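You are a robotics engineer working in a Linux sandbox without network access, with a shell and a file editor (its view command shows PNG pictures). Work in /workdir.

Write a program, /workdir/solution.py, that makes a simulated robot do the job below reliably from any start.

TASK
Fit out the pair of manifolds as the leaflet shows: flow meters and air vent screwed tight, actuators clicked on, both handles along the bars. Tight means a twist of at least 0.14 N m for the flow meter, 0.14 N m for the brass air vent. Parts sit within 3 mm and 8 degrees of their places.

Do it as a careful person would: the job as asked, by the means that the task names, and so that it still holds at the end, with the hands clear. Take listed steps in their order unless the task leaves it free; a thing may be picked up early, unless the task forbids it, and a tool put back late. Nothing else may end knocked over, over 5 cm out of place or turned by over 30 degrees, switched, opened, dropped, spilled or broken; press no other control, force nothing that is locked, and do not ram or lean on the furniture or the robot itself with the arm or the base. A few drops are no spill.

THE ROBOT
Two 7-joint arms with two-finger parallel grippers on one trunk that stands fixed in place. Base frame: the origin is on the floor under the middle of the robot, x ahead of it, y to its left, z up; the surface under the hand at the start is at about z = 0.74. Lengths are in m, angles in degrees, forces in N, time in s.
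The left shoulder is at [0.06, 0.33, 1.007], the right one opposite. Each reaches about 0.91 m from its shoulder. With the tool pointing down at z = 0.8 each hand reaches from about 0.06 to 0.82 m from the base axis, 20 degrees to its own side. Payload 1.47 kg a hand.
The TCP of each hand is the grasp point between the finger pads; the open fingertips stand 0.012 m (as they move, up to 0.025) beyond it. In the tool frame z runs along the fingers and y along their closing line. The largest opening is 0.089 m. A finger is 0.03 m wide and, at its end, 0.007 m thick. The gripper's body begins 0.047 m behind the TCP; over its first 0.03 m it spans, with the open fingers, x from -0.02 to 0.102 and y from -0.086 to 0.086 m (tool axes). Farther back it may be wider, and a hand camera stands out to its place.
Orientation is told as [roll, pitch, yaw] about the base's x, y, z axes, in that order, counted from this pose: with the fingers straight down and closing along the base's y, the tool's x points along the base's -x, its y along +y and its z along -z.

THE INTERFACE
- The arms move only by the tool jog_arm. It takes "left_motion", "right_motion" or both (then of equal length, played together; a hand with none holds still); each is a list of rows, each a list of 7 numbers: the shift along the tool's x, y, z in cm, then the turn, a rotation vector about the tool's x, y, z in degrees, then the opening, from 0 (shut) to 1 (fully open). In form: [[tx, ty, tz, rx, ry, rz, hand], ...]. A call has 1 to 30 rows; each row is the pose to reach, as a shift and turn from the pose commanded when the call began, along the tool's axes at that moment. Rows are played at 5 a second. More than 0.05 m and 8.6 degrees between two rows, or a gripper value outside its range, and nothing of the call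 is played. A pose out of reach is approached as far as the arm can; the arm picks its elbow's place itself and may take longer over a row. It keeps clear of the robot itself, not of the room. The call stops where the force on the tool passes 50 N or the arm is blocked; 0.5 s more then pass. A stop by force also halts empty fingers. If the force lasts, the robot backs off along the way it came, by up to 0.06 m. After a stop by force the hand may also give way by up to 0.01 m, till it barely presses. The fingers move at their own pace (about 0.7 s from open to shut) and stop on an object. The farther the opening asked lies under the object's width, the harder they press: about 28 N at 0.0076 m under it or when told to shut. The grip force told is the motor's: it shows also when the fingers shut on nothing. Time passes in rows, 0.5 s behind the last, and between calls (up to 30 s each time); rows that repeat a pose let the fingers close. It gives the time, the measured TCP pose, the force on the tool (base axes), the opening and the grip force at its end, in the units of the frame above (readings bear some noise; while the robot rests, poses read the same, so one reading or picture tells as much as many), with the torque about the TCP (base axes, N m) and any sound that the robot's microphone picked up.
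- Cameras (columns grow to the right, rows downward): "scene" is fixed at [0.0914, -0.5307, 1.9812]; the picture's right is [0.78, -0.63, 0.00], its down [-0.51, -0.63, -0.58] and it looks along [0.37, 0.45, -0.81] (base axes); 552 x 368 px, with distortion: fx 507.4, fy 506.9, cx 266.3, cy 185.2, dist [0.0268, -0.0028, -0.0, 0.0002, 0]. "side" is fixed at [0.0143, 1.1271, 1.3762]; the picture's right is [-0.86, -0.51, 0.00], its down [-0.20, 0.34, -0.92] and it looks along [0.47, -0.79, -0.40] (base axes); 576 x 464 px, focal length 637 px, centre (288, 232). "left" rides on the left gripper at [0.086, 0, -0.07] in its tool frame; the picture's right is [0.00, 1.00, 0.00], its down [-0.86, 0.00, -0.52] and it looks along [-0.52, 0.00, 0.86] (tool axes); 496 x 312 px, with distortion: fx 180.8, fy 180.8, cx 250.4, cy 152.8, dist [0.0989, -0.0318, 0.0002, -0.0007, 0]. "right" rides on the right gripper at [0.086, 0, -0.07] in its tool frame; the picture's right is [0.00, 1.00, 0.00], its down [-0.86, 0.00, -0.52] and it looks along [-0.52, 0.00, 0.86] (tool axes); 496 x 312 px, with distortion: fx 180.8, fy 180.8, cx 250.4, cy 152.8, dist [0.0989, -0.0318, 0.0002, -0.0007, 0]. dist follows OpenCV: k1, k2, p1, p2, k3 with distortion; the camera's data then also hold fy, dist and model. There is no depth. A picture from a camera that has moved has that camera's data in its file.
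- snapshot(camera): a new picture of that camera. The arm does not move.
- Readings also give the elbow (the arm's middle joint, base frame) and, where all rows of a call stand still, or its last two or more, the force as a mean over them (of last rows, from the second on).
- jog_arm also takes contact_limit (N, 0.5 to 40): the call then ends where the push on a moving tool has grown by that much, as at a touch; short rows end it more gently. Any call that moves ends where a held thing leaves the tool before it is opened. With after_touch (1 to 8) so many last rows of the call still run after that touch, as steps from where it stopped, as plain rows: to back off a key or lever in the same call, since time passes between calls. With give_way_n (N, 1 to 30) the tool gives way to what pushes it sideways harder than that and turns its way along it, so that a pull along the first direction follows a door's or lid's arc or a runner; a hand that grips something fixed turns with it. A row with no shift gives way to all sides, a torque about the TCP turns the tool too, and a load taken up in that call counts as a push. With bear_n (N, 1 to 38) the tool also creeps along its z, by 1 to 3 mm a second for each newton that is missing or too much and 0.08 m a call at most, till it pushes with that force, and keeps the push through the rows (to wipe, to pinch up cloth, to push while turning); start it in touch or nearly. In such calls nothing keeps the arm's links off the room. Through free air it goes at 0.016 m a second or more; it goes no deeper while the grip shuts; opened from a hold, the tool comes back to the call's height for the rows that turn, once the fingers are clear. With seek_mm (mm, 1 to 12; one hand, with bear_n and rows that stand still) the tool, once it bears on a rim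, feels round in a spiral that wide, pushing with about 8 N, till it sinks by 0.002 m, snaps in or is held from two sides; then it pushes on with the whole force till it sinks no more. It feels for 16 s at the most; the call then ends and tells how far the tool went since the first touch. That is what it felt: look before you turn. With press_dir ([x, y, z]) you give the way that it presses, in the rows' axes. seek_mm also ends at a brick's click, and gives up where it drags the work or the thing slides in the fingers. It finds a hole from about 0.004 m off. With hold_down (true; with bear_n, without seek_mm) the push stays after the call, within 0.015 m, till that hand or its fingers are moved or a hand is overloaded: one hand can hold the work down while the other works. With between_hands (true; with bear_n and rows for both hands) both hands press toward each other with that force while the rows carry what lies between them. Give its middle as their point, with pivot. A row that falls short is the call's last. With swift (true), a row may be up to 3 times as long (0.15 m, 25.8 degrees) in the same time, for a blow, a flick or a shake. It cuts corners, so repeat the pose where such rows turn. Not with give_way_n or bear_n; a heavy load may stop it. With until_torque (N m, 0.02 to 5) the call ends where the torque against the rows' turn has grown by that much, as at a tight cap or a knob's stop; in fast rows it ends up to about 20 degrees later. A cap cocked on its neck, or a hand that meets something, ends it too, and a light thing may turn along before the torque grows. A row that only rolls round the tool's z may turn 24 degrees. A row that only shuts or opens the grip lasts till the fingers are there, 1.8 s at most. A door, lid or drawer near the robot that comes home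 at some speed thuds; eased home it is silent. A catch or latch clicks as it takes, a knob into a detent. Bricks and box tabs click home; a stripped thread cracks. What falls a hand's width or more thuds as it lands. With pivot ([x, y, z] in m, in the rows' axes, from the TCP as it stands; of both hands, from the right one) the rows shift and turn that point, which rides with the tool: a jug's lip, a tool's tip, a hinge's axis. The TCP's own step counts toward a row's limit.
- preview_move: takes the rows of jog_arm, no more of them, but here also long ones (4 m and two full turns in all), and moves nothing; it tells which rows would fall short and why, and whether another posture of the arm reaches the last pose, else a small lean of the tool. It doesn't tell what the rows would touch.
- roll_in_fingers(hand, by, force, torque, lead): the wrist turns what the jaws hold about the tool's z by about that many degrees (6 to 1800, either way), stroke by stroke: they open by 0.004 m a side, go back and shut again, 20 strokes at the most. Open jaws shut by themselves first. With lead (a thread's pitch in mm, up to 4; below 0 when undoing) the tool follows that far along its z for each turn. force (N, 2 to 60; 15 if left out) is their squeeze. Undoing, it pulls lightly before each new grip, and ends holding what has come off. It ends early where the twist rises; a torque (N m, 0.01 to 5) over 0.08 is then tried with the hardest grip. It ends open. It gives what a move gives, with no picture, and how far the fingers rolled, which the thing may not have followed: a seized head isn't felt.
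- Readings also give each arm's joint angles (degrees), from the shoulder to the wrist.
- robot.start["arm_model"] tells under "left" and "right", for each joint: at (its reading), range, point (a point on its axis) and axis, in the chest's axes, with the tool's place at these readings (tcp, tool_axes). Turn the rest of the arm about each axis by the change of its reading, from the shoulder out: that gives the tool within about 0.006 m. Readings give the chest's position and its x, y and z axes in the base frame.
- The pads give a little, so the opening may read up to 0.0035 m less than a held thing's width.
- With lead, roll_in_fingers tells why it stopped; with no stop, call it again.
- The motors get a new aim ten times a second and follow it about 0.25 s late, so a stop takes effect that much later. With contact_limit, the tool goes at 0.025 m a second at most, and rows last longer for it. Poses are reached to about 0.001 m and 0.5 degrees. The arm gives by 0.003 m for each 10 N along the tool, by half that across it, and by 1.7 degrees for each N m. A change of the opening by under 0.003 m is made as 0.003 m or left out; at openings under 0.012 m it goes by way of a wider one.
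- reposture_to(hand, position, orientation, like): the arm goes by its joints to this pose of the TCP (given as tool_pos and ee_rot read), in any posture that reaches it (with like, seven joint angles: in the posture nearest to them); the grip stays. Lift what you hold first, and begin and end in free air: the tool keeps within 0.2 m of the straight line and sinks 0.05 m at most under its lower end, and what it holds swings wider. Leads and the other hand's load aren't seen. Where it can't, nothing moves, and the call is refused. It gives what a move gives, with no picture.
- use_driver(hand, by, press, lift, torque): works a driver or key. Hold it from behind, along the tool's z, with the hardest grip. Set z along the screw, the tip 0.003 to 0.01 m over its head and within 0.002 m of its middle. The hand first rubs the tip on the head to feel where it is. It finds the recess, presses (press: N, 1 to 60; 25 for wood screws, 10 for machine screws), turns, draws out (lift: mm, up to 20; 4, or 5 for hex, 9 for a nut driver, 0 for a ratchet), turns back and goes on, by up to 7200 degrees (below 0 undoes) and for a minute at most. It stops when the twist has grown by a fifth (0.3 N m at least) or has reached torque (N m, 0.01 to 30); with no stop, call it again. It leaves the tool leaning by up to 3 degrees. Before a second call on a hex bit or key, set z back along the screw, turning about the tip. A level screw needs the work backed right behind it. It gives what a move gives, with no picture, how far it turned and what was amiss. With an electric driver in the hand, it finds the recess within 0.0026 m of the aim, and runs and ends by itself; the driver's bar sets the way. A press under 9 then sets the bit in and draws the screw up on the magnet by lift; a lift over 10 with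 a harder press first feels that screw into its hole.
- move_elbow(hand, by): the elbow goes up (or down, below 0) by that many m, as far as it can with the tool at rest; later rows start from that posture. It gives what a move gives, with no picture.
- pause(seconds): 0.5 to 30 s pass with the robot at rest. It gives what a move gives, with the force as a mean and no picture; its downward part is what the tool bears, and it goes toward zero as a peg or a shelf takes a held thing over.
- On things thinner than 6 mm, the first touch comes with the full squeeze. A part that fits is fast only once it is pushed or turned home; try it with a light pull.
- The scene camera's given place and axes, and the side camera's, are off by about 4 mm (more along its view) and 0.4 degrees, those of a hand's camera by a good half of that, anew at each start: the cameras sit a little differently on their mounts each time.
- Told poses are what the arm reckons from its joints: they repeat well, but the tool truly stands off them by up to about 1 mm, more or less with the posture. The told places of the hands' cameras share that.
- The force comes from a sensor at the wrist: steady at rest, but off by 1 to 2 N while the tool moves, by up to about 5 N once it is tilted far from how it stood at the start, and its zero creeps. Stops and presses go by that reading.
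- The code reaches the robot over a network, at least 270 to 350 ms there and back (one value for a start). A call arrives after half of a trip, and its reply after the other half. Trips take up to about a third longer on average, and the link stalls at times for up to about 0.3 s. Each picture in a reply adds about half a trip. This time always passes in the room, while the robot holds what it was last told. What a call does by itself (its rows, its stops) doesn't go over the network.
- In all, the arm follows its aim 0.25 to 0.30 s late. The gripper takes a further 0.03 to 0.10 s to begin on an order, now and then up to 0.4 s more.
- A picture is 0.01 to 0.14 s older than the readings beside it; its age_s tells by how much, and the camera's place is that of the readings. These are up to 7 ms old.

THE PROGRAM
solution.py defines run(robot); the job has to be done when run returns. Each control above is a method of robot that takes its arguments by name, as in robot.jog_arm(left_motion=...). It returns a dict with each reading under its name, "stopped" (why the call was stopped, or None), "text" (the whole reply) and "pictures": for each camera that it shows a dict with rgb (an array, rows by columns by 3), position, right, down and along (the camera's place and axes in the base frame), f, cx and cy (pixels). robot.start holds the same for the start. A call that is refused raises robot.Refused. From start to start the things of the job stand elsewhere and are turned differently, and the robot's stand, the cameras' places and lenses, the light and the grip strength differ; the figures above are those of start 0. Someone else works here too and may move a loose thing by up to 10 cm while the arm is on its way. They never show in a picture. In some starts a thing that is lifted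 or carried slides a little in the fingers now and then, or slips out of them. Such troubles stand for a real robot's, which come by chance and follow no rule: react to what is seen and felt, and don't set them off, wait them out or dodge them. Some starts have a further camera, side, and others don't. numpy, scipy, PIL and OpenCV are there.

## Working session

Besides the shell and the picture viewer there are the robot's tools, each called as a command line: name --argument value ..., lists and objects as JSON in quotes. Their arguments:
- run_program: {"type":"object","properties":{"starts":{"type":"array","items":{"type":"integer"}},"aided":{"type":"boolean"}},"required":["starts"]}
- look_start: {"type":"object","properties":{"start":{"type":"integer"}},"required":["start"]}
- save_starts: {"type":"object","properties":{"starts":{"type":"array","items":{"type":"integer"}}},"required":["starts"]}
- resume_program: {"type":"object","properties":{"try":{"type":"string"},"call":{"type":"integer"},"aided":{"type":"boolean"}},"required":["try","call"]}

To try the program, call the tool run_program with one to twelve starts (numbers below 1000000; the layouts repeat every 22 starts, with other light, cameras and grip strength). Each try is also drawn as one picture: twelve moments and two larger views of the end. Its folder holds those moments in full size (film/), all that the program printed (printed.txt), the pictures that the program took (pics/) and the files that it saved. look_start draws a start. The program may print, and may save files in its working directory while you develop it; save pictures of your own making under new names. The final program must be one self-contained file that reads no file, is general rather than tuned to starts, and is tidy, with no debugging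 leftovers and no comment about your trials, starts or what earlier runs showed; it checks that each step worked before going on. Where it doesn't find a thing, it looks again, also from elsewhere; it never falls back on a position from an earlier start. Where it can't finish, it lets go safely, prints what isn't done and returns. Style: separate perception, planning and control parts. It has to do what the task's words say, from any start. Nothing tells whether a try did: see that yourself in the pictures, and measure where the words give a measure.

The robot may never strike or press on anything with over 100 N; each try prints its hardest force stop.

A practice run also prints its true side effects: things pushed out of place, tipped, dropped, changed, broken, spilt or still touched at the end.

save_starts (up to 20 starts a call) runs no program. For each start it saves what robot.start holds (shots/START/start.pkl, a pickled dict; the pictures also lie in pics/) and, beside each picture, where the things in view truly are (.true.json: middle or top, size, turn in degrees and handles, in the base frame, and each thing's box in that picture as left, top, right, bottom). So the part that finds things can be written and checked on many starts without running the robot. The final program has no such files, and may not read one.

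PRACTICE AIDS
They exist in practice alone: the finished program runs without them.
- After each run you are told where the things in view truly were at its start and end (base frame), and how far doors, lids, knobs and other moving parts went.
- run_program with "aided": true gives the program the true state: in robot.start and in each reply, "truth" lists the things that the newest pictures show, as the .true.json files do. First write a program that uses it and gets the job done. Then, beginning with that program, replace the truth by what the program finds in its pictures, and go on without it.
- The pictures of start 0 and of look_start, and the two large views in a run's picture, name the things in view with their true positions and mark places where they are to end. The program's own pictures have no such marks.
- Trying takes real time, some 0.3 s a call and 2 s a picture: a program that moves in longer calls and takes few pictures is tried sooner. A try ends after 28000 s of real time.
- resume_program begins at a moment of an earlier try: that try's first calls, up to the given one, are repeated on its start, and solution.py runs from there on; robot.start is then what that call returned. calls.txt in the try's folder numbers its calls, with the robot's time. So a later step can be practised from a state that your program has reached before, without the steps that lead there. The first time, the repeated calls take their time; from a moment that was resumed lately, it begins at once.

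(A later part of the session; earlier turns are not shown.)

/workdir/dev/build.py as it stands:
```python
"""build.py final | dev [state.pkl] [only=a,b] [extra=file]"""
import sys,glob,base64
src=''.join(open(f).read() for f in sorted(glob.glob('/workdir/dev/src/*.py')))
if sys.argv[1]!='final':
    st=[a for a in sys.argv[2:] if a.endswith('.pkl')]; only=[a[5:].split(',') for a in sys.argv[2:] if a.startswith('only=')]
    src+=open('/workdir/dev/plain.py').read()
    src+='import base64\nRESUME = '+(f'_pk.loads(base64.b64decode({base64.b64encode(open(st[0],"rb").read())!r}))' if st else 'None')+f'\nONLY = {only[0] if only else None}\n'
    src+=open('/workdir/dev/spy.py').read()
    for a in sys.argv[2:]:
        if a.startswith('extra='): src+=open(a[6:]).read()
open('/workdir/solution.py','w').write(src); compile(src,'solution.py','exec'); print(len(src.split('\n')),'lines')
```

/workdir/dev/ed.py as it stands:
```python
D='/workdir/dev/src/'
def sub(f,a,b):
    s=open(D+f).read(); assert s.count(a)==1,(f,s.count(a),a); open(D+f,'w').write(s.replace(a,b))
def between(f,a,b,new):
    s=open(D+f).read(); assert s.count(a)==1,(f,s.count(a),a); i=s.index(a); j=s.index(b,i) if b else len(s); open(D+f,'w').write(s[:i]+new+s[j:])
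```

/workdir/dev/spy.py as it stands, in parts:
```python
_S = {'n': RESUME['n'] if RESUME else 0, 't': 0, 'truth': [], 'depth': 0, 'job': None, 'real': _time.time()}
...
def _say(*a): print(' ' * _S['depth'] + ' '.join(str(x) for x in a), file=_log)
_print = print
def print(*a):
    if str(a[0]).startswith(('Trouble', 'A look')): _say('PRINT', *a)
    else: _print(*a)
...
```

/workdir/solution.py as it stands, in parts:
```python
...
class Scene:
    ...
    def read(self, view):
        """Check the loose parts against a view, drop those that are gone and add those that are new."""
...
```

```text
truly, at the start (base frame, m): red lock ring middle [0.731, 0.154, 0.747], turned -84.0 degrees; red lock ring middle [0.686, 0.352, 0.747], turned -70.0 degrees; red lock ring middle [0.794, 0.223, 0.747], turned -98.0 degrees; red lock ring middle [0.823, 0.284, 0.747], turned -59.0 degrees; red thermometer middle [0.584, -0.442, 0.764], turned -107.0 degrees; red butterfly handle middle [0.552, 0.38, 0.752], turned -8.0 degrees; blue thermometer middle [0.605, -0.376, 0.764], turned -107.0 degrees; blue butterfly handle middle [0.647, 0.419, 0.752], turned 3.0 degrees; flow meter middle [0.476, -0.335, 0.785], turned -107.0 degrees; valve actuator middle [0.473, 0.145, 0.766], turned -75.0 degrees; flow meter middle [0.538, -0.355, 0.785], turned -92.0 degrees; valve actuator middle [0.533, 0.237, 0.766], turned -78.0 degrees; flow meter middle [0.455, -0.402, 0.785], turned -77.0 degrees; valve actuator middle [0.605, 0.243, 0.766], turned -81.0 degrees; flow meter middle [0.517, -0.421, 0.785], turned -62.0 degrees; valve actuator middle [0.614, 0.31, 0.766], turned -96.0 degrees
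truly, at the end (base frame, m): red lock ring middle [0.731, 0.154, 0.747], turned -84.0 degrees; red lock ring middle [0.686, 0.352, 0.747], turned -70.0 degrees; red lock ring middle [0.794, 0.223, 0.747], turned -98.0 degrees; red lock ring middle [0.823, 0.284, 0.747], turned -59.0 degrees; red thermometer middle [0.584, -0.442, 0.764], turned -107.0 degrees; red butterfly handle middle [0.552, 0.38, 0.752], turned -8.0 degrees; blue thermometer middle [0.605, -0.376, 0.764], turned -107.0 degrees; blue butterfly handle middle [0.647, 0.419, 0.752], turned 3.0 degrees; flow meter middle [0.476, -0.335, 0.785], turned -107.0 degrees; valve actuator middle [0.473, 0.145, 0.766], turned -75.0 degrees; flow meter middle [0.538, -0.355, 0.785], turned -92.0 degrees; valve actuator middle [0.533, 0.237, 0.766], turned -78.0 degrees; flow meter middle [0.455, -0.402, 0.785], turned -77.0 degrees; valve actuator middle [0.605, 0.243, 0.766], turned -81.0 degrees; flow meter middle [0.517, -0.421, 0.785], turned -62.0 degrees; valve actuator middle [0.614, 0.31, 0.766], turned -96.0 degrees
calls 1 sim 4 s real 2 s cpu 0 s
Traceback (most recent call last):
  File "solution.py", line 2337, in run
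    try: _run(robot)
         ~~~~^^^^^^^
  File "solution.py", line 2174, in run
    job.attempt(job.work)
    ~~~~~~~~~~~^^^^^^^^^^
  File "solution.py", line 2149, in attempt
    step(*arguments)
    ~~~~^^^^^^^^^^^^
  File "solution.py", line 2162, in work
    self.find_manifold()
    ~~~~~~~~~~~~~~~~~~^^
  File "solution.py", line 1898, in find_manifold
    arm.go_home()
    ~~~~~~~~~~~^^
  File "solution.py", line 1695, in go_home
    self.link.call("reposture_to", hand=self.hand, position=self.reach.home.at.tolist(), orientation=[0, 0, 180],
    ~~~~~~~~~~~~~~^^^^^^^^^^^^^^^^^^^^^^^^^^^^^^^^^^^^^^^^^^^^^^^^^^^^^^^^^^^^^^^^^^^^^^^^^^^^^^^^^^^^^^^^^^^^^^^
  File "solution.py", line 2243, in _spy_call
    _say(f"#{_S['n']} t{L['time']:.0f} {h[0]} {control[:3]}{len(rows)}", *[f'{k[:3]}={v}' for k, v in kw.items() if k in ('contact_limit', 'until_torque', 'bear_n')], _mm(T.at), _att(T),
    ~~~~^^^^^^^^^^^^^^^^^^^^^^^^^^^^^^^^^^^^^^^^^^^^^^^^^^^^^^^^^^^^^^^^^^^^^^^^^^^^^^^^^^^^^^^^^^^^^^^^^^^^^^^^^^^^^^^^^^^^^^^^^^^^^^^^^^^^^^^^^^^^^^^^^^^^^^^^^^^^^^^^^^^^^^^^^^^^^^^^^^
  File "solution.py", line 2223, in _say
    def _say(*a): print(' ' * _S['depth'] + ' '.join(str(x) for x in a), file=_log)
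                  ~~~~~^^^^^^^^^^^^^^^^^^^^^^^^^^^^^^^^^^^^^^^^^^^^^^^^^^^^^^^^^^^^
TypeError: print() got an unexpected keyword argument 'file'

start 42: the program crashed; ended at 4 s after 1 calls; force stops 0; side effects: none; picture: runs/026_start42/film.png
truly, at the start (base frame, m): red lock ring middle [0.727, 0.266, 0.747], turned -80.0 degrees; red lock ring middle [0.705, 0.367, 0.747], turned -112.0 degrees; red lock ring middle [0.877, 0.266, 0.747], turned -116.0 degrees; red lock ring middle [0.9, 0.322, 0.747], turned -91.0 degrees; red thermometer middle [0.595, -0.342, 0.764], turned -104.0 degrees; red butterfly handle middle [0.564, 0.421, 0.752], turned 10.0 degrees; blue thermometer middle [0.612, -0.274, 0.764], turned -104.0 degrees; blue butterfly handle middle [0.628, 0.479, 0.752], turned 1.0 degrees; flow meter middle [0.481, -0.242, 0.785], turned -104.0 degrees; valve actuator middle [0.518, 0.239, 0.766], turned -71.0 degrees; flow meter middle [0.544, -0.258, 0.785], turned -89.0 degrees; valve actuator middle [0.49, 0.349, 0.766], turned -120.0 degrees; flow meter middle [0.464, -0.31, 0.785], turned -74.0 degrees; valve actuator middle [0.665, 0.29, 0.766], turned -68.0 degrees; flow meter middle [0.527, -0.326, 0.785], turned -59.0 degrees; valve actuator middle [0.593, 0.361, 0.766], turned -81.0 degrees
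truly, at the end (base frame, m): red lock ring middle [0.727, 0.266, 0.747], turned -80.0 degrees; red lock ring middle [0.705, 0.367, 0.747], turned -112.0 degrees; red lock ring middle [0.877, 0.266, 0.747], turned -116.0 degrees; red lock ring middle [0.9, 0.322, 0.747], turned -91.0 degrees; red thermometer middle [0.595, -0.342, 0.764], turned -104.0 degrees; red butterfly handle middle [0.564, 0.421, 0.752], turned 10.0 degrees; blue thermometer middle [0.612, -0.274, 0.764], turned -104.0 degrees; blue butterfly handle middle [0.628, 0.479, 0.752], turned 1.0 degrees; flow meter middle [0.481, -0.242, 0.785], turned -104.0 degrees; valve actuator middle [0.518, 0.239, 0.766], turned -71.0 degrees; flow meter middle [0.544, -0.258, 0.785], turned -89.0 degrees; valve actuator middle [0.49, 0.349, 0.766], turned -120.0 degrees; flow meter middle [0.464, -0.31, 0.785], turned -74.0 degrees; valve actuator middle [0.665, 0.29, 0.766], turned -68.0 degrees; flow meter middle [0.527, -0.326, 0.785], turned -59.0 degrees; valve actuator middle [0.593, 0.361, 0.766], turned -81.0 degrees
calls 1 sim 4 s real 2 s cpu 0 s
Traceback (most recent call last):
  File "solution.py", line 2337, in run
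    try: _run(robot)
         ~~~~^^^^^^^
  File "solution.py", line 2174, in run
    job.attempt(job.work)
    ~~~~~~~~~~~^^^^^^^^^^
  File "solution.py", line 2149, in attempt
    step(*arguments)
    ~~~~^^^^^^^^^^^^
  File "solution.py", line 2162, in work
    self.find_manifold()
    ~~~~~~~~~~~~~~~~~~^^
  File "solution.py", line 1898, in find_manifold
    arm.go_home()
    ~~~~~~~~~~~^^
  File "solution.py", line 1695, in go_home
    self.link.call("reposture_to", hand=self.hand, position=self.reach.home.at.tolist(), orientation=[0, 0, 180],
    ~~~~~~~~~~~~~~^^^^^^^^^^^^^^^^^^^^^^^^^^^^^^^^^^^^^^^^^^^^^^^^^^^^^^^^^^^^^^^^^^^^^^^^^^^^^^^^^^^^^^^^^^^^^^^
  File "solution.py", line 2243, in _spy_call
    _say(f"#{_S['n']} t{L['time']:.0f} {h[0]} {control[:3]}{len(rows)}", *[f'{k[:3]}={v}' for k, v in kw.items() if k in ('contact_limit', 'until_torque', 'bear_n')], _mm(T.at), _att(T),
    ~~~~^^^^^^^^^^^^^^^^^^^^^^^^^^^^^^^^^^^^^^^^^^^^^^^^^^^^^^^^^^^^^^^^^^^^^^^^^^^^^^^^^^^^^^^^^^^^^^^^^^^^^^^^^^^^^^^^^^^^^^^^^^^^^^^^^^^^^^^^^^^^^^^^^^^^^^^^^^^^^^^^^^^^^^^^^^^^^^^^^^
  File "solution.py", line 2223, in _say
    def _say(*a): print(' ' * _S['depth'] + ' '.join(str(x) for x in a), file=_log)
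                  ~~~~~^^^^^^^^^^^^^^^^^^^^^^^^^^^^^^^^^^^^^^^^^^^^^^^^^^^^^^^^^^^^
TypeError: print() got an unexpected keyword argument 'file'

start 44: the program crashed; ended at 4 s after 1 calls; force stops 0; side effects: none; picture: runs/026_start44/film.png
truly, at the start (base frame, m): red lock ring middle [0.703, 0.276, 0.747], turned -96.0 degrees; red lock ring middle [0.732, 0.348, 0.747], turned -91.0 degrees; red lock ring middle [0.781, 0.209, 0.747], turned -96.0 degrees; red lock ring middle [0.906, 0.317, 0.747], turned -67.0 degrees; red thermometer middle [0.666, -0.339, 0.764], turned -96.0 degrees; red butterfly handle middle [0.542, 0.448, 0.752], turned -39.0 degrees; blue thermometer middle [0.674, -0.269, 0.764], turned -96.0 degrees; blue butterfly handle middle [0.725, 0.44, 0.752], turned 9.0 degrees; flow meter middle [0.54, -0.254, 0.785], turned -96.0 degrees; valve actuator middle [0.471, 0.195, 0.766], turned -104.0 degrees; flow meter middle [0.605, -0.262, 0.785], turned -81.0 degrees; valve actuator middle [0.561, 0.33, 0.766], turned -62.0 degrees; flow meter middle [0.532, -0.324, 0.785], turned -66.0 degrees; valve actuator middle [0.633, 0.26, 0.766], turned -73.0 degrees; flow meter middle [0.597, -0.331, 0.785], turned -51.0 degrees; valve actuator middle [0.668, 0.367, 0.766], turned -113.0 degrees
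truly, at the end (base frame, m): red lock ring middle [0.703, 0.276, 0.747], turned -96.0 degrees; red lock ring middle [0.732, 0.348, 0.747], turned -91.0 degrees; red lock ring middle [0.781, 0.209, 0.747], turned -96.0 degrees; red lock ring middle [0.906, 0.317, 0.747], turned -67.0 degrees; red thermometer middle [0.666, -0.339, 0.764], turned -96.0 degrees; red butterfly handle middle [0.542, 0.448, 0.752], turned -39.0 degrees; blue thermometer middle [0.674, -0.269, 0.764], turned -96.0 degrees; blue butterfly handle middle [0.725, 0.44, 0.752], turned 9.0 degrees; flow meter middle [0.54, -0.254, 0.785], turned -96.0 degrees; valve actuator middle [0.471, 0.195, 0.766], turned -104.0 degrees; flow meter middle [0.605, -0.262, 0.785], turned -81.0 degrees; valve actuator middle [0.561, 0.33, 0.766], turned -62.0 degrees; flow meter middle [0.532, -0.324, 0.785], turned -66.0 degrees; valve actuator middle [0.633, 0.26, 0.766], turned -73.0 degrees; flow meter middle [0.597, -0.331, 0.785], turned -51.0 degrees; valve actuator middle [0.668, 0.367, 0.766], turned -113.0 degrees
calls 1 sim 4 s real 2 s cpu 0 s
Traceback (most recent call last):
  File "solution.py", line 2337, in run
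    try: _run(robot)
         ~~~~^^^^^^^
  File "solution.py", line 2174, in run
    job.attempt(job.work)
    ~~~~~~~~~~~^^^^^^^^^^
  File "solution.py", line 2149, in attempt
    step(*arguments)
    ~~~~^^^^^^^^^^^^
  File "solution.py", line 2162, in work
    self.find_manifold()
    ~~~~~~~~~~~~~~~~~~^^
  File "solution.py", line 1898, in find_manifold
    arm.go_home()
    ~~~~~~~~~~~^^
  File "solution.py", line 1695, in go_home
    self.link.call("reposture_to", hand=self.hand, position=self.reach.home.at.tolist(), orientation=[0, 0, 180],
    ~~~~~~~~~~~~~~^^^^^^^^^^^^^^^^^^^^^^^^^^^^^^^^^^^^^^^^^^^^^^^^^^^^^^^^^^^^^^^^^^^^^^^^^^^^^^^^^^^^^^^^^^^^^^^
  File "solution.py", line 2243, in _spy_call
    _say(f"#{_S['n']} t{L['time']:.0f} {h[0]} {control[:3]}{len(rows)}", *[f'{k[:3]}={v}' for k, v in kw.items() if k in ('contact_limit', 'until_torque', 'bear_n')], _mm(T.at), _att(T),
    ~~~~^^^^^^^^^^^^^^^^^^^^^^^^^^^^^^^^^^^^^^^^^^^^^^^^^^^^^^^^^^^^^^^^^^^^^^^^^^^^^^^^^^^^^^^^^^^^^^^^^^^^^^^^^^^^^^^^^^^^^^^^^^^^^^^^^^^^^^^^^^^^^^^^^^^^^^^^^^^^^^^^^^^^^^^^^^^^^^^^^^
  File "solution.py", line 2223, in _say
    def _say(*a): print(' ' * _S['depth'] + ' '.join(str(x) for x in a), file=_log)
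                  ~~~~~^^^^^^^^^^^^^^^^^^^^^^^^^^^^^^^^^^^^^^^^^^^^^^^^^^^^^^^^^^^^
TypeError: print() got an unexpected keyword argument 'file'

start 45: the program crashed; ended at 4 s after 1 calls; force stops 0; side effects: none; picture: runs/026_start45/film.png
truly, at the start (base frame, m): red lock ring middle [0.691, 0.261, 0.747], turned -93.0 degrees; red lock ring middle [0.697, 0.408, 0.747], turned -92.0 degrees; red lock ring middle [0.892, 0.277, 0.747], turned -121.0 degrees; red lock ring middle [0.834, 0.285, 0.747], turned -112.0 degrees; red thermometer middle [0.754, -0.351, 0.764], turned -67.0 degrees; red butterfly handle middle [0.584, 0.405, 0.752], turned -13.0 degrees; blue thermometer middle [0.726, -0.287, 0.764], turned -67.0 degrees; blue butterfly handle middle [0.66, 0.342, 0.752], turned -4.0 degrees; flow meter middle [0.602, -0.341, 0.785], turned -67.0 degrees; valve actuator middle [0.453, 0.168, 0.766], turned -90.0 degrees; flow meter middle [0.662, -0.315, 0.785], turned -52.0 degrees; valve actuator middle [0.517, 0.335, 0.766], turned -75.0 degrees; flow meter middle [0.63, -0.405, 0.785], turned -37.0 degrees; valve actuator middle [0.775, 0.203, 0.766], turned -115.0 degrees; flow meter middle [0.689, -0.379, 0.785], turned -22.0 degrees; valve actuator middle [0.585, 0.316, 0.766], turned -104.0 degrees
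truly, at the end (base frame, m): red lock ring middle [0.691, 0.261, 0.747], turned -93.0 degrees; red lock ring middle [0.697, 0.408, 0.747], turned -92.0 degrees; red lock ring middle [0.892, 0.277, 0.747], turned -121.0 degrees; red lock ring middle [0.834, 0.285, 0.747], turned -112.0 degrees; red thermometer middle [0.754, -0.351, 0.764], turned -67.0 degrees; red butterfly handle middle [0.584, 0.405, 0.752], turned -13.0 degrees; blue thermometer middle [0.726, -0.287, 0.764], turned -67.0 degrees; blue butterfly handle middle [0.66, 0.342, 0.752], turned -4.0 degrees; flow meter middle [0.602, -0.341, 0.785], turned -67.0 degrees; valve actuator middle [0.453, 0.168, 0.766], turned -90.0 degrees; flow meter middle [0.662, -0.315, 0.785], turned -52.0 degrees; valve actuator middle [0.517, 0.335, 0.766], turned -75.0 degrees; flow meter middle [0.63, -0.405, 0.785], turned -37.0 degrees; valve actuator middle [0.775, 0.203, 0.766], turned -115.0 degrees; flow meter middle [0.689, -0.379, 0.785], turned -22.0 degrees; valve actuator middle [0.585, 0.316, 0.766], turned -104.0 degrees
calls 1 sim 4 s real 2 s cpu 0 s
Traceback (most recent call last):
  File "solution.py", line 2337, in run
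    try: _run(robot)
         ~~~~^^^^^^^
  File "solution.py", line 2174, in run
    job.attempt(job.work)
    ~~~~~~~~~~~^^^^^^^^^^
  File "solution.py", line 2149, in attempt
    step(*arguments)
    ~~~~^^^^^^^^^^^^
  File "solution.py", line 2162, in work
    self.find_manifold()
    ~~~~~~~~~~~~~~~~~~^^
  File "solution.py", line 1898, in find_manifold
    arm.go_home()
    ~~~~~~~~~~~^^
  File "solution.py", line 1695, in go_home
    self.link.call("reposture_to", hand=self.hand, position=self.reach.home.at.tolist(), orientation=[0, 0, 180],
    ~~~~~~~~~~~~~~^^^^^^^^^^^^^^^^^^^^^^^^^^^^^^^^^^^^^^^^^^^^^^^^^^^^^^^^^^^^^^^^^^^^^^^^^^^^^^^^^^^^^^^^^^^^^^^
  File "solution.py", line 2243, in _spy_call
    _say(f"#{_S['n']} t{L['time']:.0f} {h[0]} {control[:3]}{len(rows)}", *[f'{k[:3]}={v}' for k, v in kw.items() if k in ('contact_limit', 'until_torque', 'bear_n')], _mm(T.at), _att(T),
    ~~~~^^^^^^^^^^^^^^^^^^^^^^^^^^^^^^^^^^^^^^^^^^^^^^^^^^^^^^^^^^^^^^^^^^^^^^^^^^^^^^^^^^^^^^^^^^^^^^^^^^^^^^^^^^^^^^^^^^^^^^^^^^^^^^^^^^^^^^^^^^^^^^^^^^^^^^^^^^^^^^^^^^^^^^^^^^^^^^^^^^
  File "solution.py", line 2223, in _say
    def _say(*a): print(' ' * _S['depth'] + ' '.join(str(x) for x in a), file=_log)
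                  ~~~~~^^^^^^^^^^^^^^^^^^^^^^^^^^^^^^^^^^^^^^^^^^^^^^^^^^^^^^^^^^^^
TypeError: print() got an unexpected keyword argument 'file'

start 46: the program crashed; ended at 4 s after 1 calls; force stops 0; side effects: none; picture: runs/026_start46/film.png
truly, at the start (base frame, m): red lock ring middle [0.736, 0.305, 0.747], turned -116.0 degrees; red lock ring middle [0.73, 0.36, 0.747], turned -90.0 degrees; red lock ring middle [0.905, 0.273, 0.747], turned -107.0 degrees; red lock ring middle [0.812, 0.276, 0.747], turned -94.0 degrees; red thermometer middle [0.683, -0.333, 0.764], turned -84.0 degrees; red butterfly handle middle [0.702, 0.479, 0.752], turned -7.0 degrees; blue thermometer middle [0.676, -0.264, 0.764], turned -84.0 degrees; blue butterfly handle middle [0.784, 0.418, 0.752], turned 18.0 degrees; flow meter middle [0.542, -0.277, 0.785], turned -84.0 degrees; valve actuator middle [0.548, 0.307, 0.766], turned -75.0 degrees; flow meter middle [0.607, -0.271, 0.785], turned -69.0 degrees; valve actuator middle [0.477, 0.294, 0.766], turned -56.0 degrees; flow meter middle [0.549, -0.347, 0.785], turned -54.0 degrees; valve actuator middle [0.662, 0.262, 0.766], turned -83.0 degrees; flow meter middle [0.614, -0.34, 0.785], turned -39.0 degrees; valve actuator middle [0.67, 0.363, 0.766], turned -67.0 degrees
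truly, at the end (base frame, m): red lock ring middle [0.736, 0.305, 0.747], turned -116.0 degrees; red lock ring middle [0.73, 0.36, 0.747], turned -90.0 degrees; red lock ring middle [0.905, 0.273, 0.747], turned -107.0 degrees; red lock ring middle [0.812, 0.276, 0.747], turned -94.0 degrees; red thermometer middle [0.683, -0.333, 0.764], turned -84.0 degrees; red butterfly handle middle [0.702, 0.479, 0.752], turned -7.0 degrees; blue thermometer middle [0.676, -0.264, 0.764], turned -84.0 degrees; blue butterfly handle middle [0.784, 0.418, 0.752], turned 18.0 degrees; flow meter middle [0.542, -0.277, 0.785], turned -84.0 degrees; valve actuator middle [0.548, 0.307, 0.766], turned -75.0 degrees; flow meter middle [0.607, -0.271, 0.785], turned -69.0 degrees; valve actuator middle [0.477, 0.294, 0.766], turned -56.0 degrees; flow meter middle [0.549, -0.347, 0.785], turned -54.0 degrees; valve actuator middle [0.662, 0.262, 0.766], turned -83.0 degrees; flow meter middle [0.614, -0.34, 0.785], turned -39.0 degrees; valve actuator middle [0.67, 0.363, 0.766], turned -67.0 degrees
calls 1 sim 4 s real 2 s cpu 0 s
Traceback (most recent call last):
  File "solution.py", line 2337, in run
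    try: _run(robot)
         ~~~~^^^^^^^
  File "solution.py", line 2174, in run
    job.attempt(job.work)
    ~~~~~~~~~~~^^^^^^^^^^
  File "solution.py", line 2149, in attempt
    step(*arguments)
    ~~~~^^^^^^^^^^^^
  File "solution.py", line 2162, in work
    self.find_manifold()
    ~~~~~~~~~~~~~~~~~~^^
  File "solution.py", line 1898, in find_manifold
    arm.go_home()
    ~~~~~~~~~~~^^
  File "solution.py", line 1695, in go_home
    self.link.call("reposture_to", hand=self.hand, position=self.reach.home.at.tolist(), orientation=[0, 0, 180],
    ~~~~~~~~~~~~~~^^^^^^^^^^^^^^^^^^^^^^^^^^^^^^^^^^^^^^^^^^^^^^^^^^^^^^^^^^^^^^^^^^^^^^^^^^^^^^^^^^^^^^^^^^^^^^^
  File "solution.py", line 2243, in _spy_call
    _say(f"#{_S['n']} t{L['time']:.0f} {h[0]} {control[:3]}{len(rows)}", *[f'{k[:3]}={v}' for k, v in kw.items() if k in ('contact_limit', 'until_torque', 'bear_n')], _mm(T.at), _att(T),
    ~~~~^^^^^^^^^^^^^^^^^^^^^^^^^^^^^^^^^^^^^^^^^^^^^^^^^^^^^^^^^^^^^^^^^^^^^^^^^^^^^^^^^^^^^^^^^^^^^^^^^^^^^^^^^^^^^^^^^^^^^^^^^^^^^^^^^^^^^^^^^^^^^^^^^^^^^^^^^^^^^^^^^^^^^^^^^^^^^^^^^^
  File "solution.py", line 2223, in _say
    def _say(*a): print(' ' * _S['depth'] + ' '.join(str(x) for x in a), file=_log)
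                  ~~~~~^^^^^^^^^^^^^^^^^^^^^^^^^^^^^^^^^^^^^^^^^^^^^^^^^^^^^^^^^^^^
TypeError: print() got an unexpected keyword argument 'file'

start 47: the program crashed; ended at 4 s after 1 calls; force stops 0; side effects: none; picture: runs/026_start47/film.png
truly, at the start (base frame, m): red lock ring middle [0.702, 0.297, 0.747], turned -68.0 degrees; red lock ring middle [0.727, 0.387, 0.747], turned -93.0 degrees; red lock ring middle [0.807, 0.293, 0.747], turned -73.0 degrees; red lock ring middle [0.882, 0.276, 0.747], turned -88.0 degrees; red thermometer middle [0.665, -0.321, 0.764], turned -88.0 degrees; red butterfly handle middle [0.537, 0.385, 0.752], turned -41.0 degrees; blue thermometer middle [0.663, -0.251, 0.764], turned -88.0 degrees; blue butterfly handle middle [0.675, 0.475, 0.752], turned -3.0 degrees; flow meter middle [0.528, -0.255, 0.785], turned -88.0 degrees; valve actuator middle [0.527, 0.228, 0.766], turned -89.0 degrees; flow meter middle [0.593, -0.253, 0.785], turned -73.0 degrees; valve actuator middle [0.543, 0.297, 0.766], turned -79.0 degrees; flow meter middle [0.53, -0.325, 0.785], turned -58.0 degrees; valve actuator middle [0.629, 0.29, 0.766], turned -104.0 degrees; flow meter middle [0.595, -0.323, 0.785], turned -43.0 degrees; valve actuator middle [0.646, 0.374, 0.766], turned -82.0 degrees
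truly, at the end (base frame, m): red lock ring middle [0.702, 0.297, 0.747], turned -68.0 degrees; red lock ring middle [0.727, 0.387, 0.747], turned -93.0 degrees; red lock ring middle [0.807, 0.293, 0.747], turned -73.0 degrees; red lock ring middle [0.882, 0.276, 0.747], turned -88.0 degrees; red thermometer middle [0.665, -0.321, 0.764], turned -88.0 degrees; red butterfly handle middle [0.537, 0.385, 0.752], turned -41.0 degrees; blue thermometer middle [0.663, -0.251, 0.764], turned -88.0 degrees; blue butterfly handle middle [0.675, 0.475, 0.752], turned -3.0 degrees; flow meter middle [0.528, -0.255, 0.785], turned -88.0 degrees; valve actuator middle [0.527, 0.228, 0.766], turned -89.0 degrees; flow meter middle [0.593, -0.253, 0.785], turned -73.0 degrees; valve actuator middle [0.543, 0.297, 0.766], turned -79.0 degrees; flow meter middle [0.53, -0.325, 0.785], turned -58.0 degrees; valve actuator middle [0.629, 0.29, 0.766], turned -104.0 degrees; flow meter middle [0.595, -0.323, 0.785], turned -43.0 degrees; valve actuator middle [0.646, 0.374, 0.766], turned -82.0 degrees
calls 1 sim 3 s real 2 s cpu 0 s
Traceback (most recent call last):
  File "solution.py", line 2337, in run
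    try: _run(robot)
         ~~~~^^^^^^^
  File "solution.py", line 2174, in run
    job.attempt(job.work)
    ~~~~~~~~~~~^^^^^^^^^^
  File "solution.py", line 2149, in attempt
    step(*arguments)
    ~~~~^^^^^^^^^^^^
  File "solution.py", line 2162, in work
    self.find_manifold()
    ~~~~~~~~~~~~~~~~~~^^
  File "solution.py", line 1898, in find_manifold
    arm.go_home()
    ~~~~~~~~~~~^^
  File "solution.py", line 1695, in go_home
    self.link.call("reposture_to", hand=self.hand, position=self.reach.home.at.tolist(), orientation=[0, 0, 180],
    ~~~~~~~~~~~~~~^^^^^^^^^^^^^^^^^^^^^^^^^^^^^^^^^^^^^^^^^^^^^^^^^^^^^^^^^^^^^^^^^^^^^^^^^^^^^^^^^^^^^^^^^^^^^^^
  File "solution.py", line 2243, in _spy_call
    _say(f"#{_S['n']} t{L['time']:.0f} {h[0]} {control[:3]}{len(rows)}", *[f'{k[:3]}={v}' for k, v in kw.items() if k in ('contact_limit', 'until_torque', 'bear_n')], _mm(T.at), _att(T),
    ~~~~^^^^^^^^^^^^^^^^^^^^^^^^^^^^^^^^^^^^^^^^^^^^^^^^^^^^^^^^^^^^^^^^^^^^^^^^^^^^^^^^^^^^^^^^^^^^^^^^^^^^^^^^^^^^^^^^^^^^^^^^^^^^^^^^^^^^^^^^^^^^^^^^^^^^^^^^^^^^^^^^^^^^^^^^^^^^^^^^^^
  File "solution.py", line 2223, in _say
    def _say(*a): print(' ' * _S['depth'] + ' '.join(str(x) for x in a), file=_log)
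                  ~~~~~^^^^^^^^^^^^^^^^^^^^^^^^^^^^^^^^^^^^^^^^^^^^^^^^^^^^^^^^^^^^
TypeError: print() got an unexpected keyword argument 'file'

start 48: the program crashed; ended at 4 s after 1 calls; force stops 0; side effects: none; picture: runs/026_start48/film.png
truly, at the start (base frame, m): red lock ring middle [0.73, 0.256, 0.747], turned -119.0 degrees; red lock ring middle [0.732, 0.321, 0.747], turned -98.0 degrees; red lock ring middle [0.838, 0.282, 0.747], turned -72.0 degrees; red lock ring middle [0.753, 0.382, 0.747], turned -71.0 degrees; red thermometer middle [0.622, -0.368, 0.764], turned -107.0 degrees; red butterfly handle middle [0.637, 0.424, 0.752], turned 6.0 degrees; blue thermometer middle [0.643, -0.301, 0.764], turned -107.0 degrees; blue butterfly handle middle [0.76, 0.434, 0.752], turned -12.0 degrees; flow meter middle [0.514, -0.261, 0.785], turned -107.0 degrees; valve actuator middle [0.523, 0.325, 0.766], turned -97.0 degrees; flow meter middle [0.576, -0.28, 0.785], turned -92.0 degrees; valve actuator middle [0.555, 0.4, 0.766], turned -72.0 degrees; flow meter middle [0.493, -0.328, 0.785], turned -77.0 degrees; valve actuator middle [0.591, 0.281, 0.766], turned -76.0 degrees; flow meter middle [0.555, -0.347, 0.785], turned -62.0 degrees; valve actuator middle [0.662, 0.346, 0.766], turned -95.0 degrees
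truly, at the end (base frame, m): red lock ring middle [0.73, 0.256, 0.747], turned -119.0 degrees; red lock ring middle [0.732, 0.321, 0.747], turned -98.0 degrees; red lock ring middle [0.838, 0.282, 0.747], turned -72.0 degrees; red lock ring middle [0.753, 0.382, 0.747], turned -71.0 degrees; red thermometer middle [0.622, -0.368, 0.764], turned -107.0 degrees; red butterfly handle middle [0.637, 0.424, 0.752], turned 6.0 degrees; blue thermometer middle [0.643, -0.301, 0.764], turned -107.0 degrees; blue butterfly handle middle [0.76, 0.434, 0.752], turned -12.0 degrees; flow meter middle [0.514, -0.261, 0.785], turned -107.0 degrees; valve actuator middle [0.523, 0.325, 0.766], turned -97.0 degrees; flow meter middle [0.576, -0.28, 0.785], turned -92.0 degrees; valve actuator middle [0.555, 0.4, 0.766], turned -72.0 degrees; flow meter middle [0.493, -0.328, 0.785], turned -77.0 degrees; valve actuator middle [0.591, 0.281, 0.766], turned -76.0 degrees; flow meter middle [0.555, -0.347, 0.785], turned -62.0 degrees; valve actuator middle [0.662, 0.346, 0.766], turned -95.0 degrees
calls 1 sim 4 s real 2 s cpu 0 s
Traceback (most recent call last):
  File "solution.py", line 2337, in run
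    try: _run(robot)
         ~~~~^^^^^^^
  File "solution.py", line 2174, in run
    job.attempt(job.work)
    ~~~~~~~~~~~^^^^^^^^^^
  File "solution.py", line 2149, in attempt
    step(*arguments)
    ~~~~^^^^^^^^^^^^
  File "solution.py", line 2162, in work
    self.find_manifold()
    ~~~~~~~~~~~~~~~~~~^^
  File "solution.py", line 1898, in find_manifold
    arm.go_home()
    ~~~~~~~~~~~^^
  File "solution.py", line 1695, in go_home
    self.link.call("reposture_to", hand=self.hand, position=self.reach.home.at.tolist(), orientation=[0, 0, 180],
    ~~~~~~~~~~~~~~^^^^^^^^^^^^^^^^^^^^^^^^^^^^^^^^^^^^^^^^^^^^^^^^^^^^^^^^^^^^^^^^^^^^^^^^^^^^^^^^^^^^^^^^^^^^^^^
  File "solution.py", line 2243, in _spy_call
    _say(f"#{_S['n']} t{L['time']:.0f} {h[0]} {control[:3]}{len(rows)}", *[f'{k[:3]}={v}' for k, v in kw.items() if k in ('contact_limit', 'until_torque', 'bear_n')], _mm(T.at), _att(T),
    ~~~~^^^^^^^^^^^^^^^^^^^^^^^^^^^^^^^^^^^^^^^^^^^^^^^^^^^^^^^^^^^^^^^^^^^^^^^^^^^^^^^^^^^^^^^^^^^^^^^^^^^^^^^^^^^^^^^^^^^^^^^^^^^^^^^^^^^^^^^^^^^^^^^^^^^^^^^^^^^^^^^^^^^^^^^^^^^^^^^^^^
  File "solution.py", line 2223, in _say
    def _say(*a): print(' ' * _S['depth'] + ' '.join(str(x) for x in a), file=_log)
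                  ~~~~~^^^^^^^^^^^^^^^^^^^^^^^^^^^^^^^^^^^^^^^^^^^^^^^^^^^^^^^^^^^^
TypeError: print() got an unexpected keyword argument 'file'

start 49: the program crashed; ended at 4 s after 1 calls; force stops 0; side effects: none; picture: runs/026_start49/film.png
truly, at the start (base frame, m): red lock ring middle [0.724, 0.213, 0.747], turned -58.0 degrees; red lock ring middle [0.678, 0.458, 0.747], turned -127.0 degrees; red lock ring middle [0.71, 0.325, 0.747], turned -63.0 degrees; red lock ring middle [0.735, 0.427, 0.747], turned -89.0 degrees; red thermometer middle [0.674, -0.313, 0.764], turned -96.0 degrees; red butterfly handle middle [0.563, 0.52, 0.752], turned -15.0 degrees; blue thermometer middle [0.682, -0.243, 0.764], turned -96.0 degrees; blue butterfly handle middle [0.808, 0.445, 0.752], turned -29.0 degrees; flow meter middle [0.548, -0.228, 0.785], turned -96.0 degrees; valve actuator middle [0.479, 0.321, 0.766], turned -95.0 degrees; flow meter middle [0.612, -0.235, 0.785], turned -81.0 degrees; valve actuator middle [0.512, 0.442, 0.766], turned -73.0 degrees; flow meter middle [0.54, -0.297, 0.785], turned -66.0 degrees; valve actuator middle [0.573, 0.353, 0.766], turned -111.0 degrees; flow meter middle [0.604, -0.305, 0.785], turned -51.0 degrees; valve actuator middle [0.605, 0.42, 0.766], turned -85.0 degrees
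truly, at the end (base frame, m): red lock ring middle [0.724, 0.213, 0.747], turned -58.0 degrees; red lock ring middle [0.678, 0.458, 0.747], turned -127.0 degrees; red lock ring middle [0.71, 0.325, 0.747], turned -63.0 degrees; red lock ring middle [0.735, 0.427, 0.747], turned -89.0 degrees; red thermometer middle [0.674, -0.313, 0.764], turned -96.0 degrees; red butterfly handle middle [0.563, 0.52, 0.752], turned -15.0 degrees; blue thermometer middle [0.682, -0.243, 0.764], turned -96.0 degrees; blue butterfly handle middle [0.808, 0.445, 0.752], turned -29.0 degrees; flow meter middle [0.548, -0.228, 0.785], turned -96.0 degrees; valve actuator middle [0.479, 0.321, 0.766], turned -95.0 degrees; flow meter middle [0.612, -0.235, 0.785], turned -81.0 degrees; valve actuator middle [0.512, 0.442, 0.766], turned -73.0 degrees; flow meter middle [0.54, -0.297, 0.785], turned -66.0 degrees; valve actuator middle [0.573, 0.353, 0.766], turned -111.0 degrees; flow meter middle [0.604, -0.305, 0.785], turned -51.0 degrees; valve actuator middle [0.605, 0.42, 0.766], turned -85.0 degrees
calls 1 sim 4 s real 2 s cpu 0 s
Traceback (most recent call last):
  File "solution.py", line 2337, in run
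    try: _run(robot)
         ~~~~^^^^^^^
  File "solution.py", line 2174, in run
    job.attempt(job.work)
    ~~~~~~~~~~~^^^^^^^^^^
  File "solution.py", line 2149, in attempt
    step(*arguments)
    ~~~~^^^^^^^^^^^^
  File "solution.py", line 2162, in work
    self.find_manifold()
    ~~~~~~~~~~~~~~~~~~^^
  File "solution.py", line 1898, in find_manifold
    arm.go_home()
    ~~~~~~~~~~~^^
  File "solution.py", line 1695, in go_home
    self.link.call("reposture_to", hand=self.hand, position=self.reach.home.at.tolist(), orientation=[0, 0, 180],
    ~~~~~~~~~~~~~~^^^^^^^^^^^^^^^^^^^^^^^^^^^^^^^^^^^^^^^^^^^^^^^^^^^^^^^^^^^^^^^^^^^^^^^^^^^^^^^^^^^^^^^^^^^^^^^
  File "solution.py", line 2243, in _spy_call
    _say(f"#{_S['n']} t{L['time']:.0f} {h[0]} {control[:3]}{len(rows)}", *[f'{k[:3]}={v}' for k, v in kw.items() if k in ('contact_limit', 'until_torque', 'bear_n')], _mm(T.at), _att(T),
    ~~~~^^^^^^^^^^^^^^^^^^^^^^^^^^^^^^^^^^^^^^^^^^^^^^^^^^^^^^^^^^^^^^^^^^^^^^^^^^^^^^^^^^^^^^^^^^^^^^^^^^^^^^^^^^^^^^^^^^^^^^^^^^^^^^^^^^^^^^^^^^^^^^^^^^^^^^^^^^^^^^^^^^^^^^^^^^^^^^^^^^
  File "solution.py", line 2223, in _say
    def _say(*a): print(' ' * _S['depth'] + ' '.join(str(x) for x in a), file=_log)
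                  ~~~~~^^^^^^^^^^^^^^^^^^^^^^^^^^^^^^^^^^^^^^^^^^^^^^^^^^^^^^^^^^^^
TypeError: print() got an unexpected keyword argument 'file'

start 50: the program crashed; ended at 4 s after 1 calls; force stops 0; side effects: none; picture: runs/026_start50/film.png
truly, at the start (base frame, m): red lock ring middle [0.686, 0.28, 0.747], turned -116.0 degrees; red lock ring middle [0.603, 0.301, 0.747], turned -77.0 degrees; red lock ring middle [0.734, 0.363, 0.747], turned -55.0 degrees; red lock ring middle [0.898, 0.332, 0.747], turned -117.0 degrees; red thermometer middle [0.638, -0.359, 0.764], turned -61.0 degrees; red butterfly handle middle [0.518, 0.353, 0.752], turned -7.0 degrees; blue thermometer middle [0.603, -0.298, 0.764], turned -61.0 degrees; blue butterfly handle middle [0.712, 0.455, 0.752], turned 7.0 degrees; flow meter middle [0.486, -0.364, 0.785], turned -61.0 degrees; valve actuator middle [0.538, 0.298, 0.766], turned -83.0 degrees; flow meter middle [0.542, -0.332, 0.785], turned -46.0 degrees; valve actuator middle [0.46, 0.28, 0.766], turned -85.0 degrees; flow meter middle [0.52, -0.425, 0.785], turned -31.0 degrees; valve actuator middle [0.777, 0.172, 0.766], turned -91.0 degrees; flow meter middle [0.577, -0.393, 0.785], turned -16.0 degrees; valve actuator middle [0.594, 0.376, 0.766], turned -82.0 degrees
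truly, at the end (base frame, m): red lock ring middle [0.686, 0.28, 0.747], turned -116.0 degrees; red lock ring middle [0.603, 0.301, 0.747], turned -77.0 degrees; red lock ring middle [0.734, 0.363, 0.747], turned -55.0 degrees; red lock ring middle [0.898, 0.332, 0.747], turned -117.0 degrees; red thermometer middle [0.638, -0.359, 0.764], turned -61.0 degrees; red butterfly handle middle [0.518, 0.353, 0.752], turned -7.0 degrees; blue thermometer middle [0.603, -0.298, 0.764], turned -61.0 degrees; blue butterfly handle middle [0.712, 0.455, 0.752], turned 7.0 degrees; flow meter middle [0.486, -0.364, 0.785], turned -61.0 degrees; valve actuator middle [0.538, 0.298, 0.766], turned -83.0 degrees; flow meter middle [0.542, -0.332, 0.785], turned -46.0 degrees; valve actuator middle [0.46, 0.28, 0.766], turned -85.0 degrees; flow meter middle [0.52, -0.425, 0.785], turned -31.0 degrees; valve actuator middle [0.777, 0.172, 0.766], turned -91.0 degrees; flow meter middle [0.577, -0.393, 0.785], turned -16.0 degrees; valve actuator middle [0.594, 0.376, 0.766], turned -82.0 degrees
calls 1 sim 4 s real 2 s cpu 0 s
Traceback (most recent call last):
  File "solution.py", line 2337, in run
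    try: _run(robot)
         ~~~~^^^^^^^
  File "solution.py", line 2174, in run
    job.attempt(job.work)
    ~~~~~~~~~~~^^^^^^^^^^
  File "solution.py", line 2149, in attempt
    step(*arguments)
    ~~~~^^^^^^^^^^^^
  File "solution.py", line 2162, in work
    self.find_manifold()
    ~~~~~~~~~~~~~~~~~~^^
  File "solution.py", line 1898, in find_manifold
    arm.go_home()
    ~~~~~~~~~~~^^
  File "solution.py", line 1695, in go_home
    self.link.call("reposture_to", hand=self.hand, position=self.reach.home.at.tolist(), orientation=[0, 0, 180],
    ~~~~~~~~~~~~~~^^^^^^^^^^^^^^^^^^^^^^^^^^^^^^^^^^^^^^^^^^^^^^^^^^^^^^^^^^^^^^^^^^^^^^^^^^^^^^^^^^^^^^^^^^^^^^^
  File "solution.py", line 2243, in _spy_call
    _say(f"#{_S['n']} t{L['time']:.0f} {h[0]} {control[:3]}{len(rows)}", *[f'{k[:3]}={v}' for k, v in kw.items() if k in ('contact_limit', 'until_torque', 'bear_n')], _mm(T.at), _att(T),
    ~~~~^^^^^^^^^^^^^^^^^^^^^^^^^^^^^^^^^^^^^^^^^^^^^^^^^^^^^^^^^^^^^^^^^^^^^^^^^^^^^^^^^^^^^^^^^^^^^^^^^^^^^^^^^^^^^^^^^^^^^^^^^^^^^^^^^^^^^^^^^^^^^^^^^^^^^^^^^^^^^^^^^^^^^^^^^^^^^^^^^^
  File "solution.py", line 2223, in _say
    def _say(*a): print(' ' * _S['depth'] + ' '.join(str(x) for x in a), file=_log)
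                  ~~~~~^^^^^^^^^^^^^^^^^^^^^^^^^^^^^^^^^^^^^^^^^^^^^^^^^^^^^^^^^^^^
TypeError: print() got an unexpected keyword argument 'file'
```

```bash
cd /workdir; python - <<'E'
exec(open('dev/ed.py').read())
s=open('dev/spy.py').read()
s=s.replace("def _say(*a): print(' ' * _S['depth'] + ' '.join(str(x) for x in a), file=_log)\n_print = print\n","_print = print\ndef _say(*a): _print(' ' * _S['depth'] + ' '.join(str(x) for x in a), file=_log)\n")
open('dev/spy.py','w').write(s)
E
python dev/build.py dev; mkdir -p /tmp/smoke; cd /tmp/smoke; python - <<'E'
import runpy
g=runpy.run_path('/workdir/solution.py')
g['_say']('x'); g['print']('Trouble: a'); g['print']('hello')
print(open('log.txt').read())
E
rm -rf /workdir/runs/026_*; df -h /workdir | tail -1
```

```text
2339 lines
hello
x
PRINT Trouble: a

/dev/vda        252G  3.0G   79G   4% /
```

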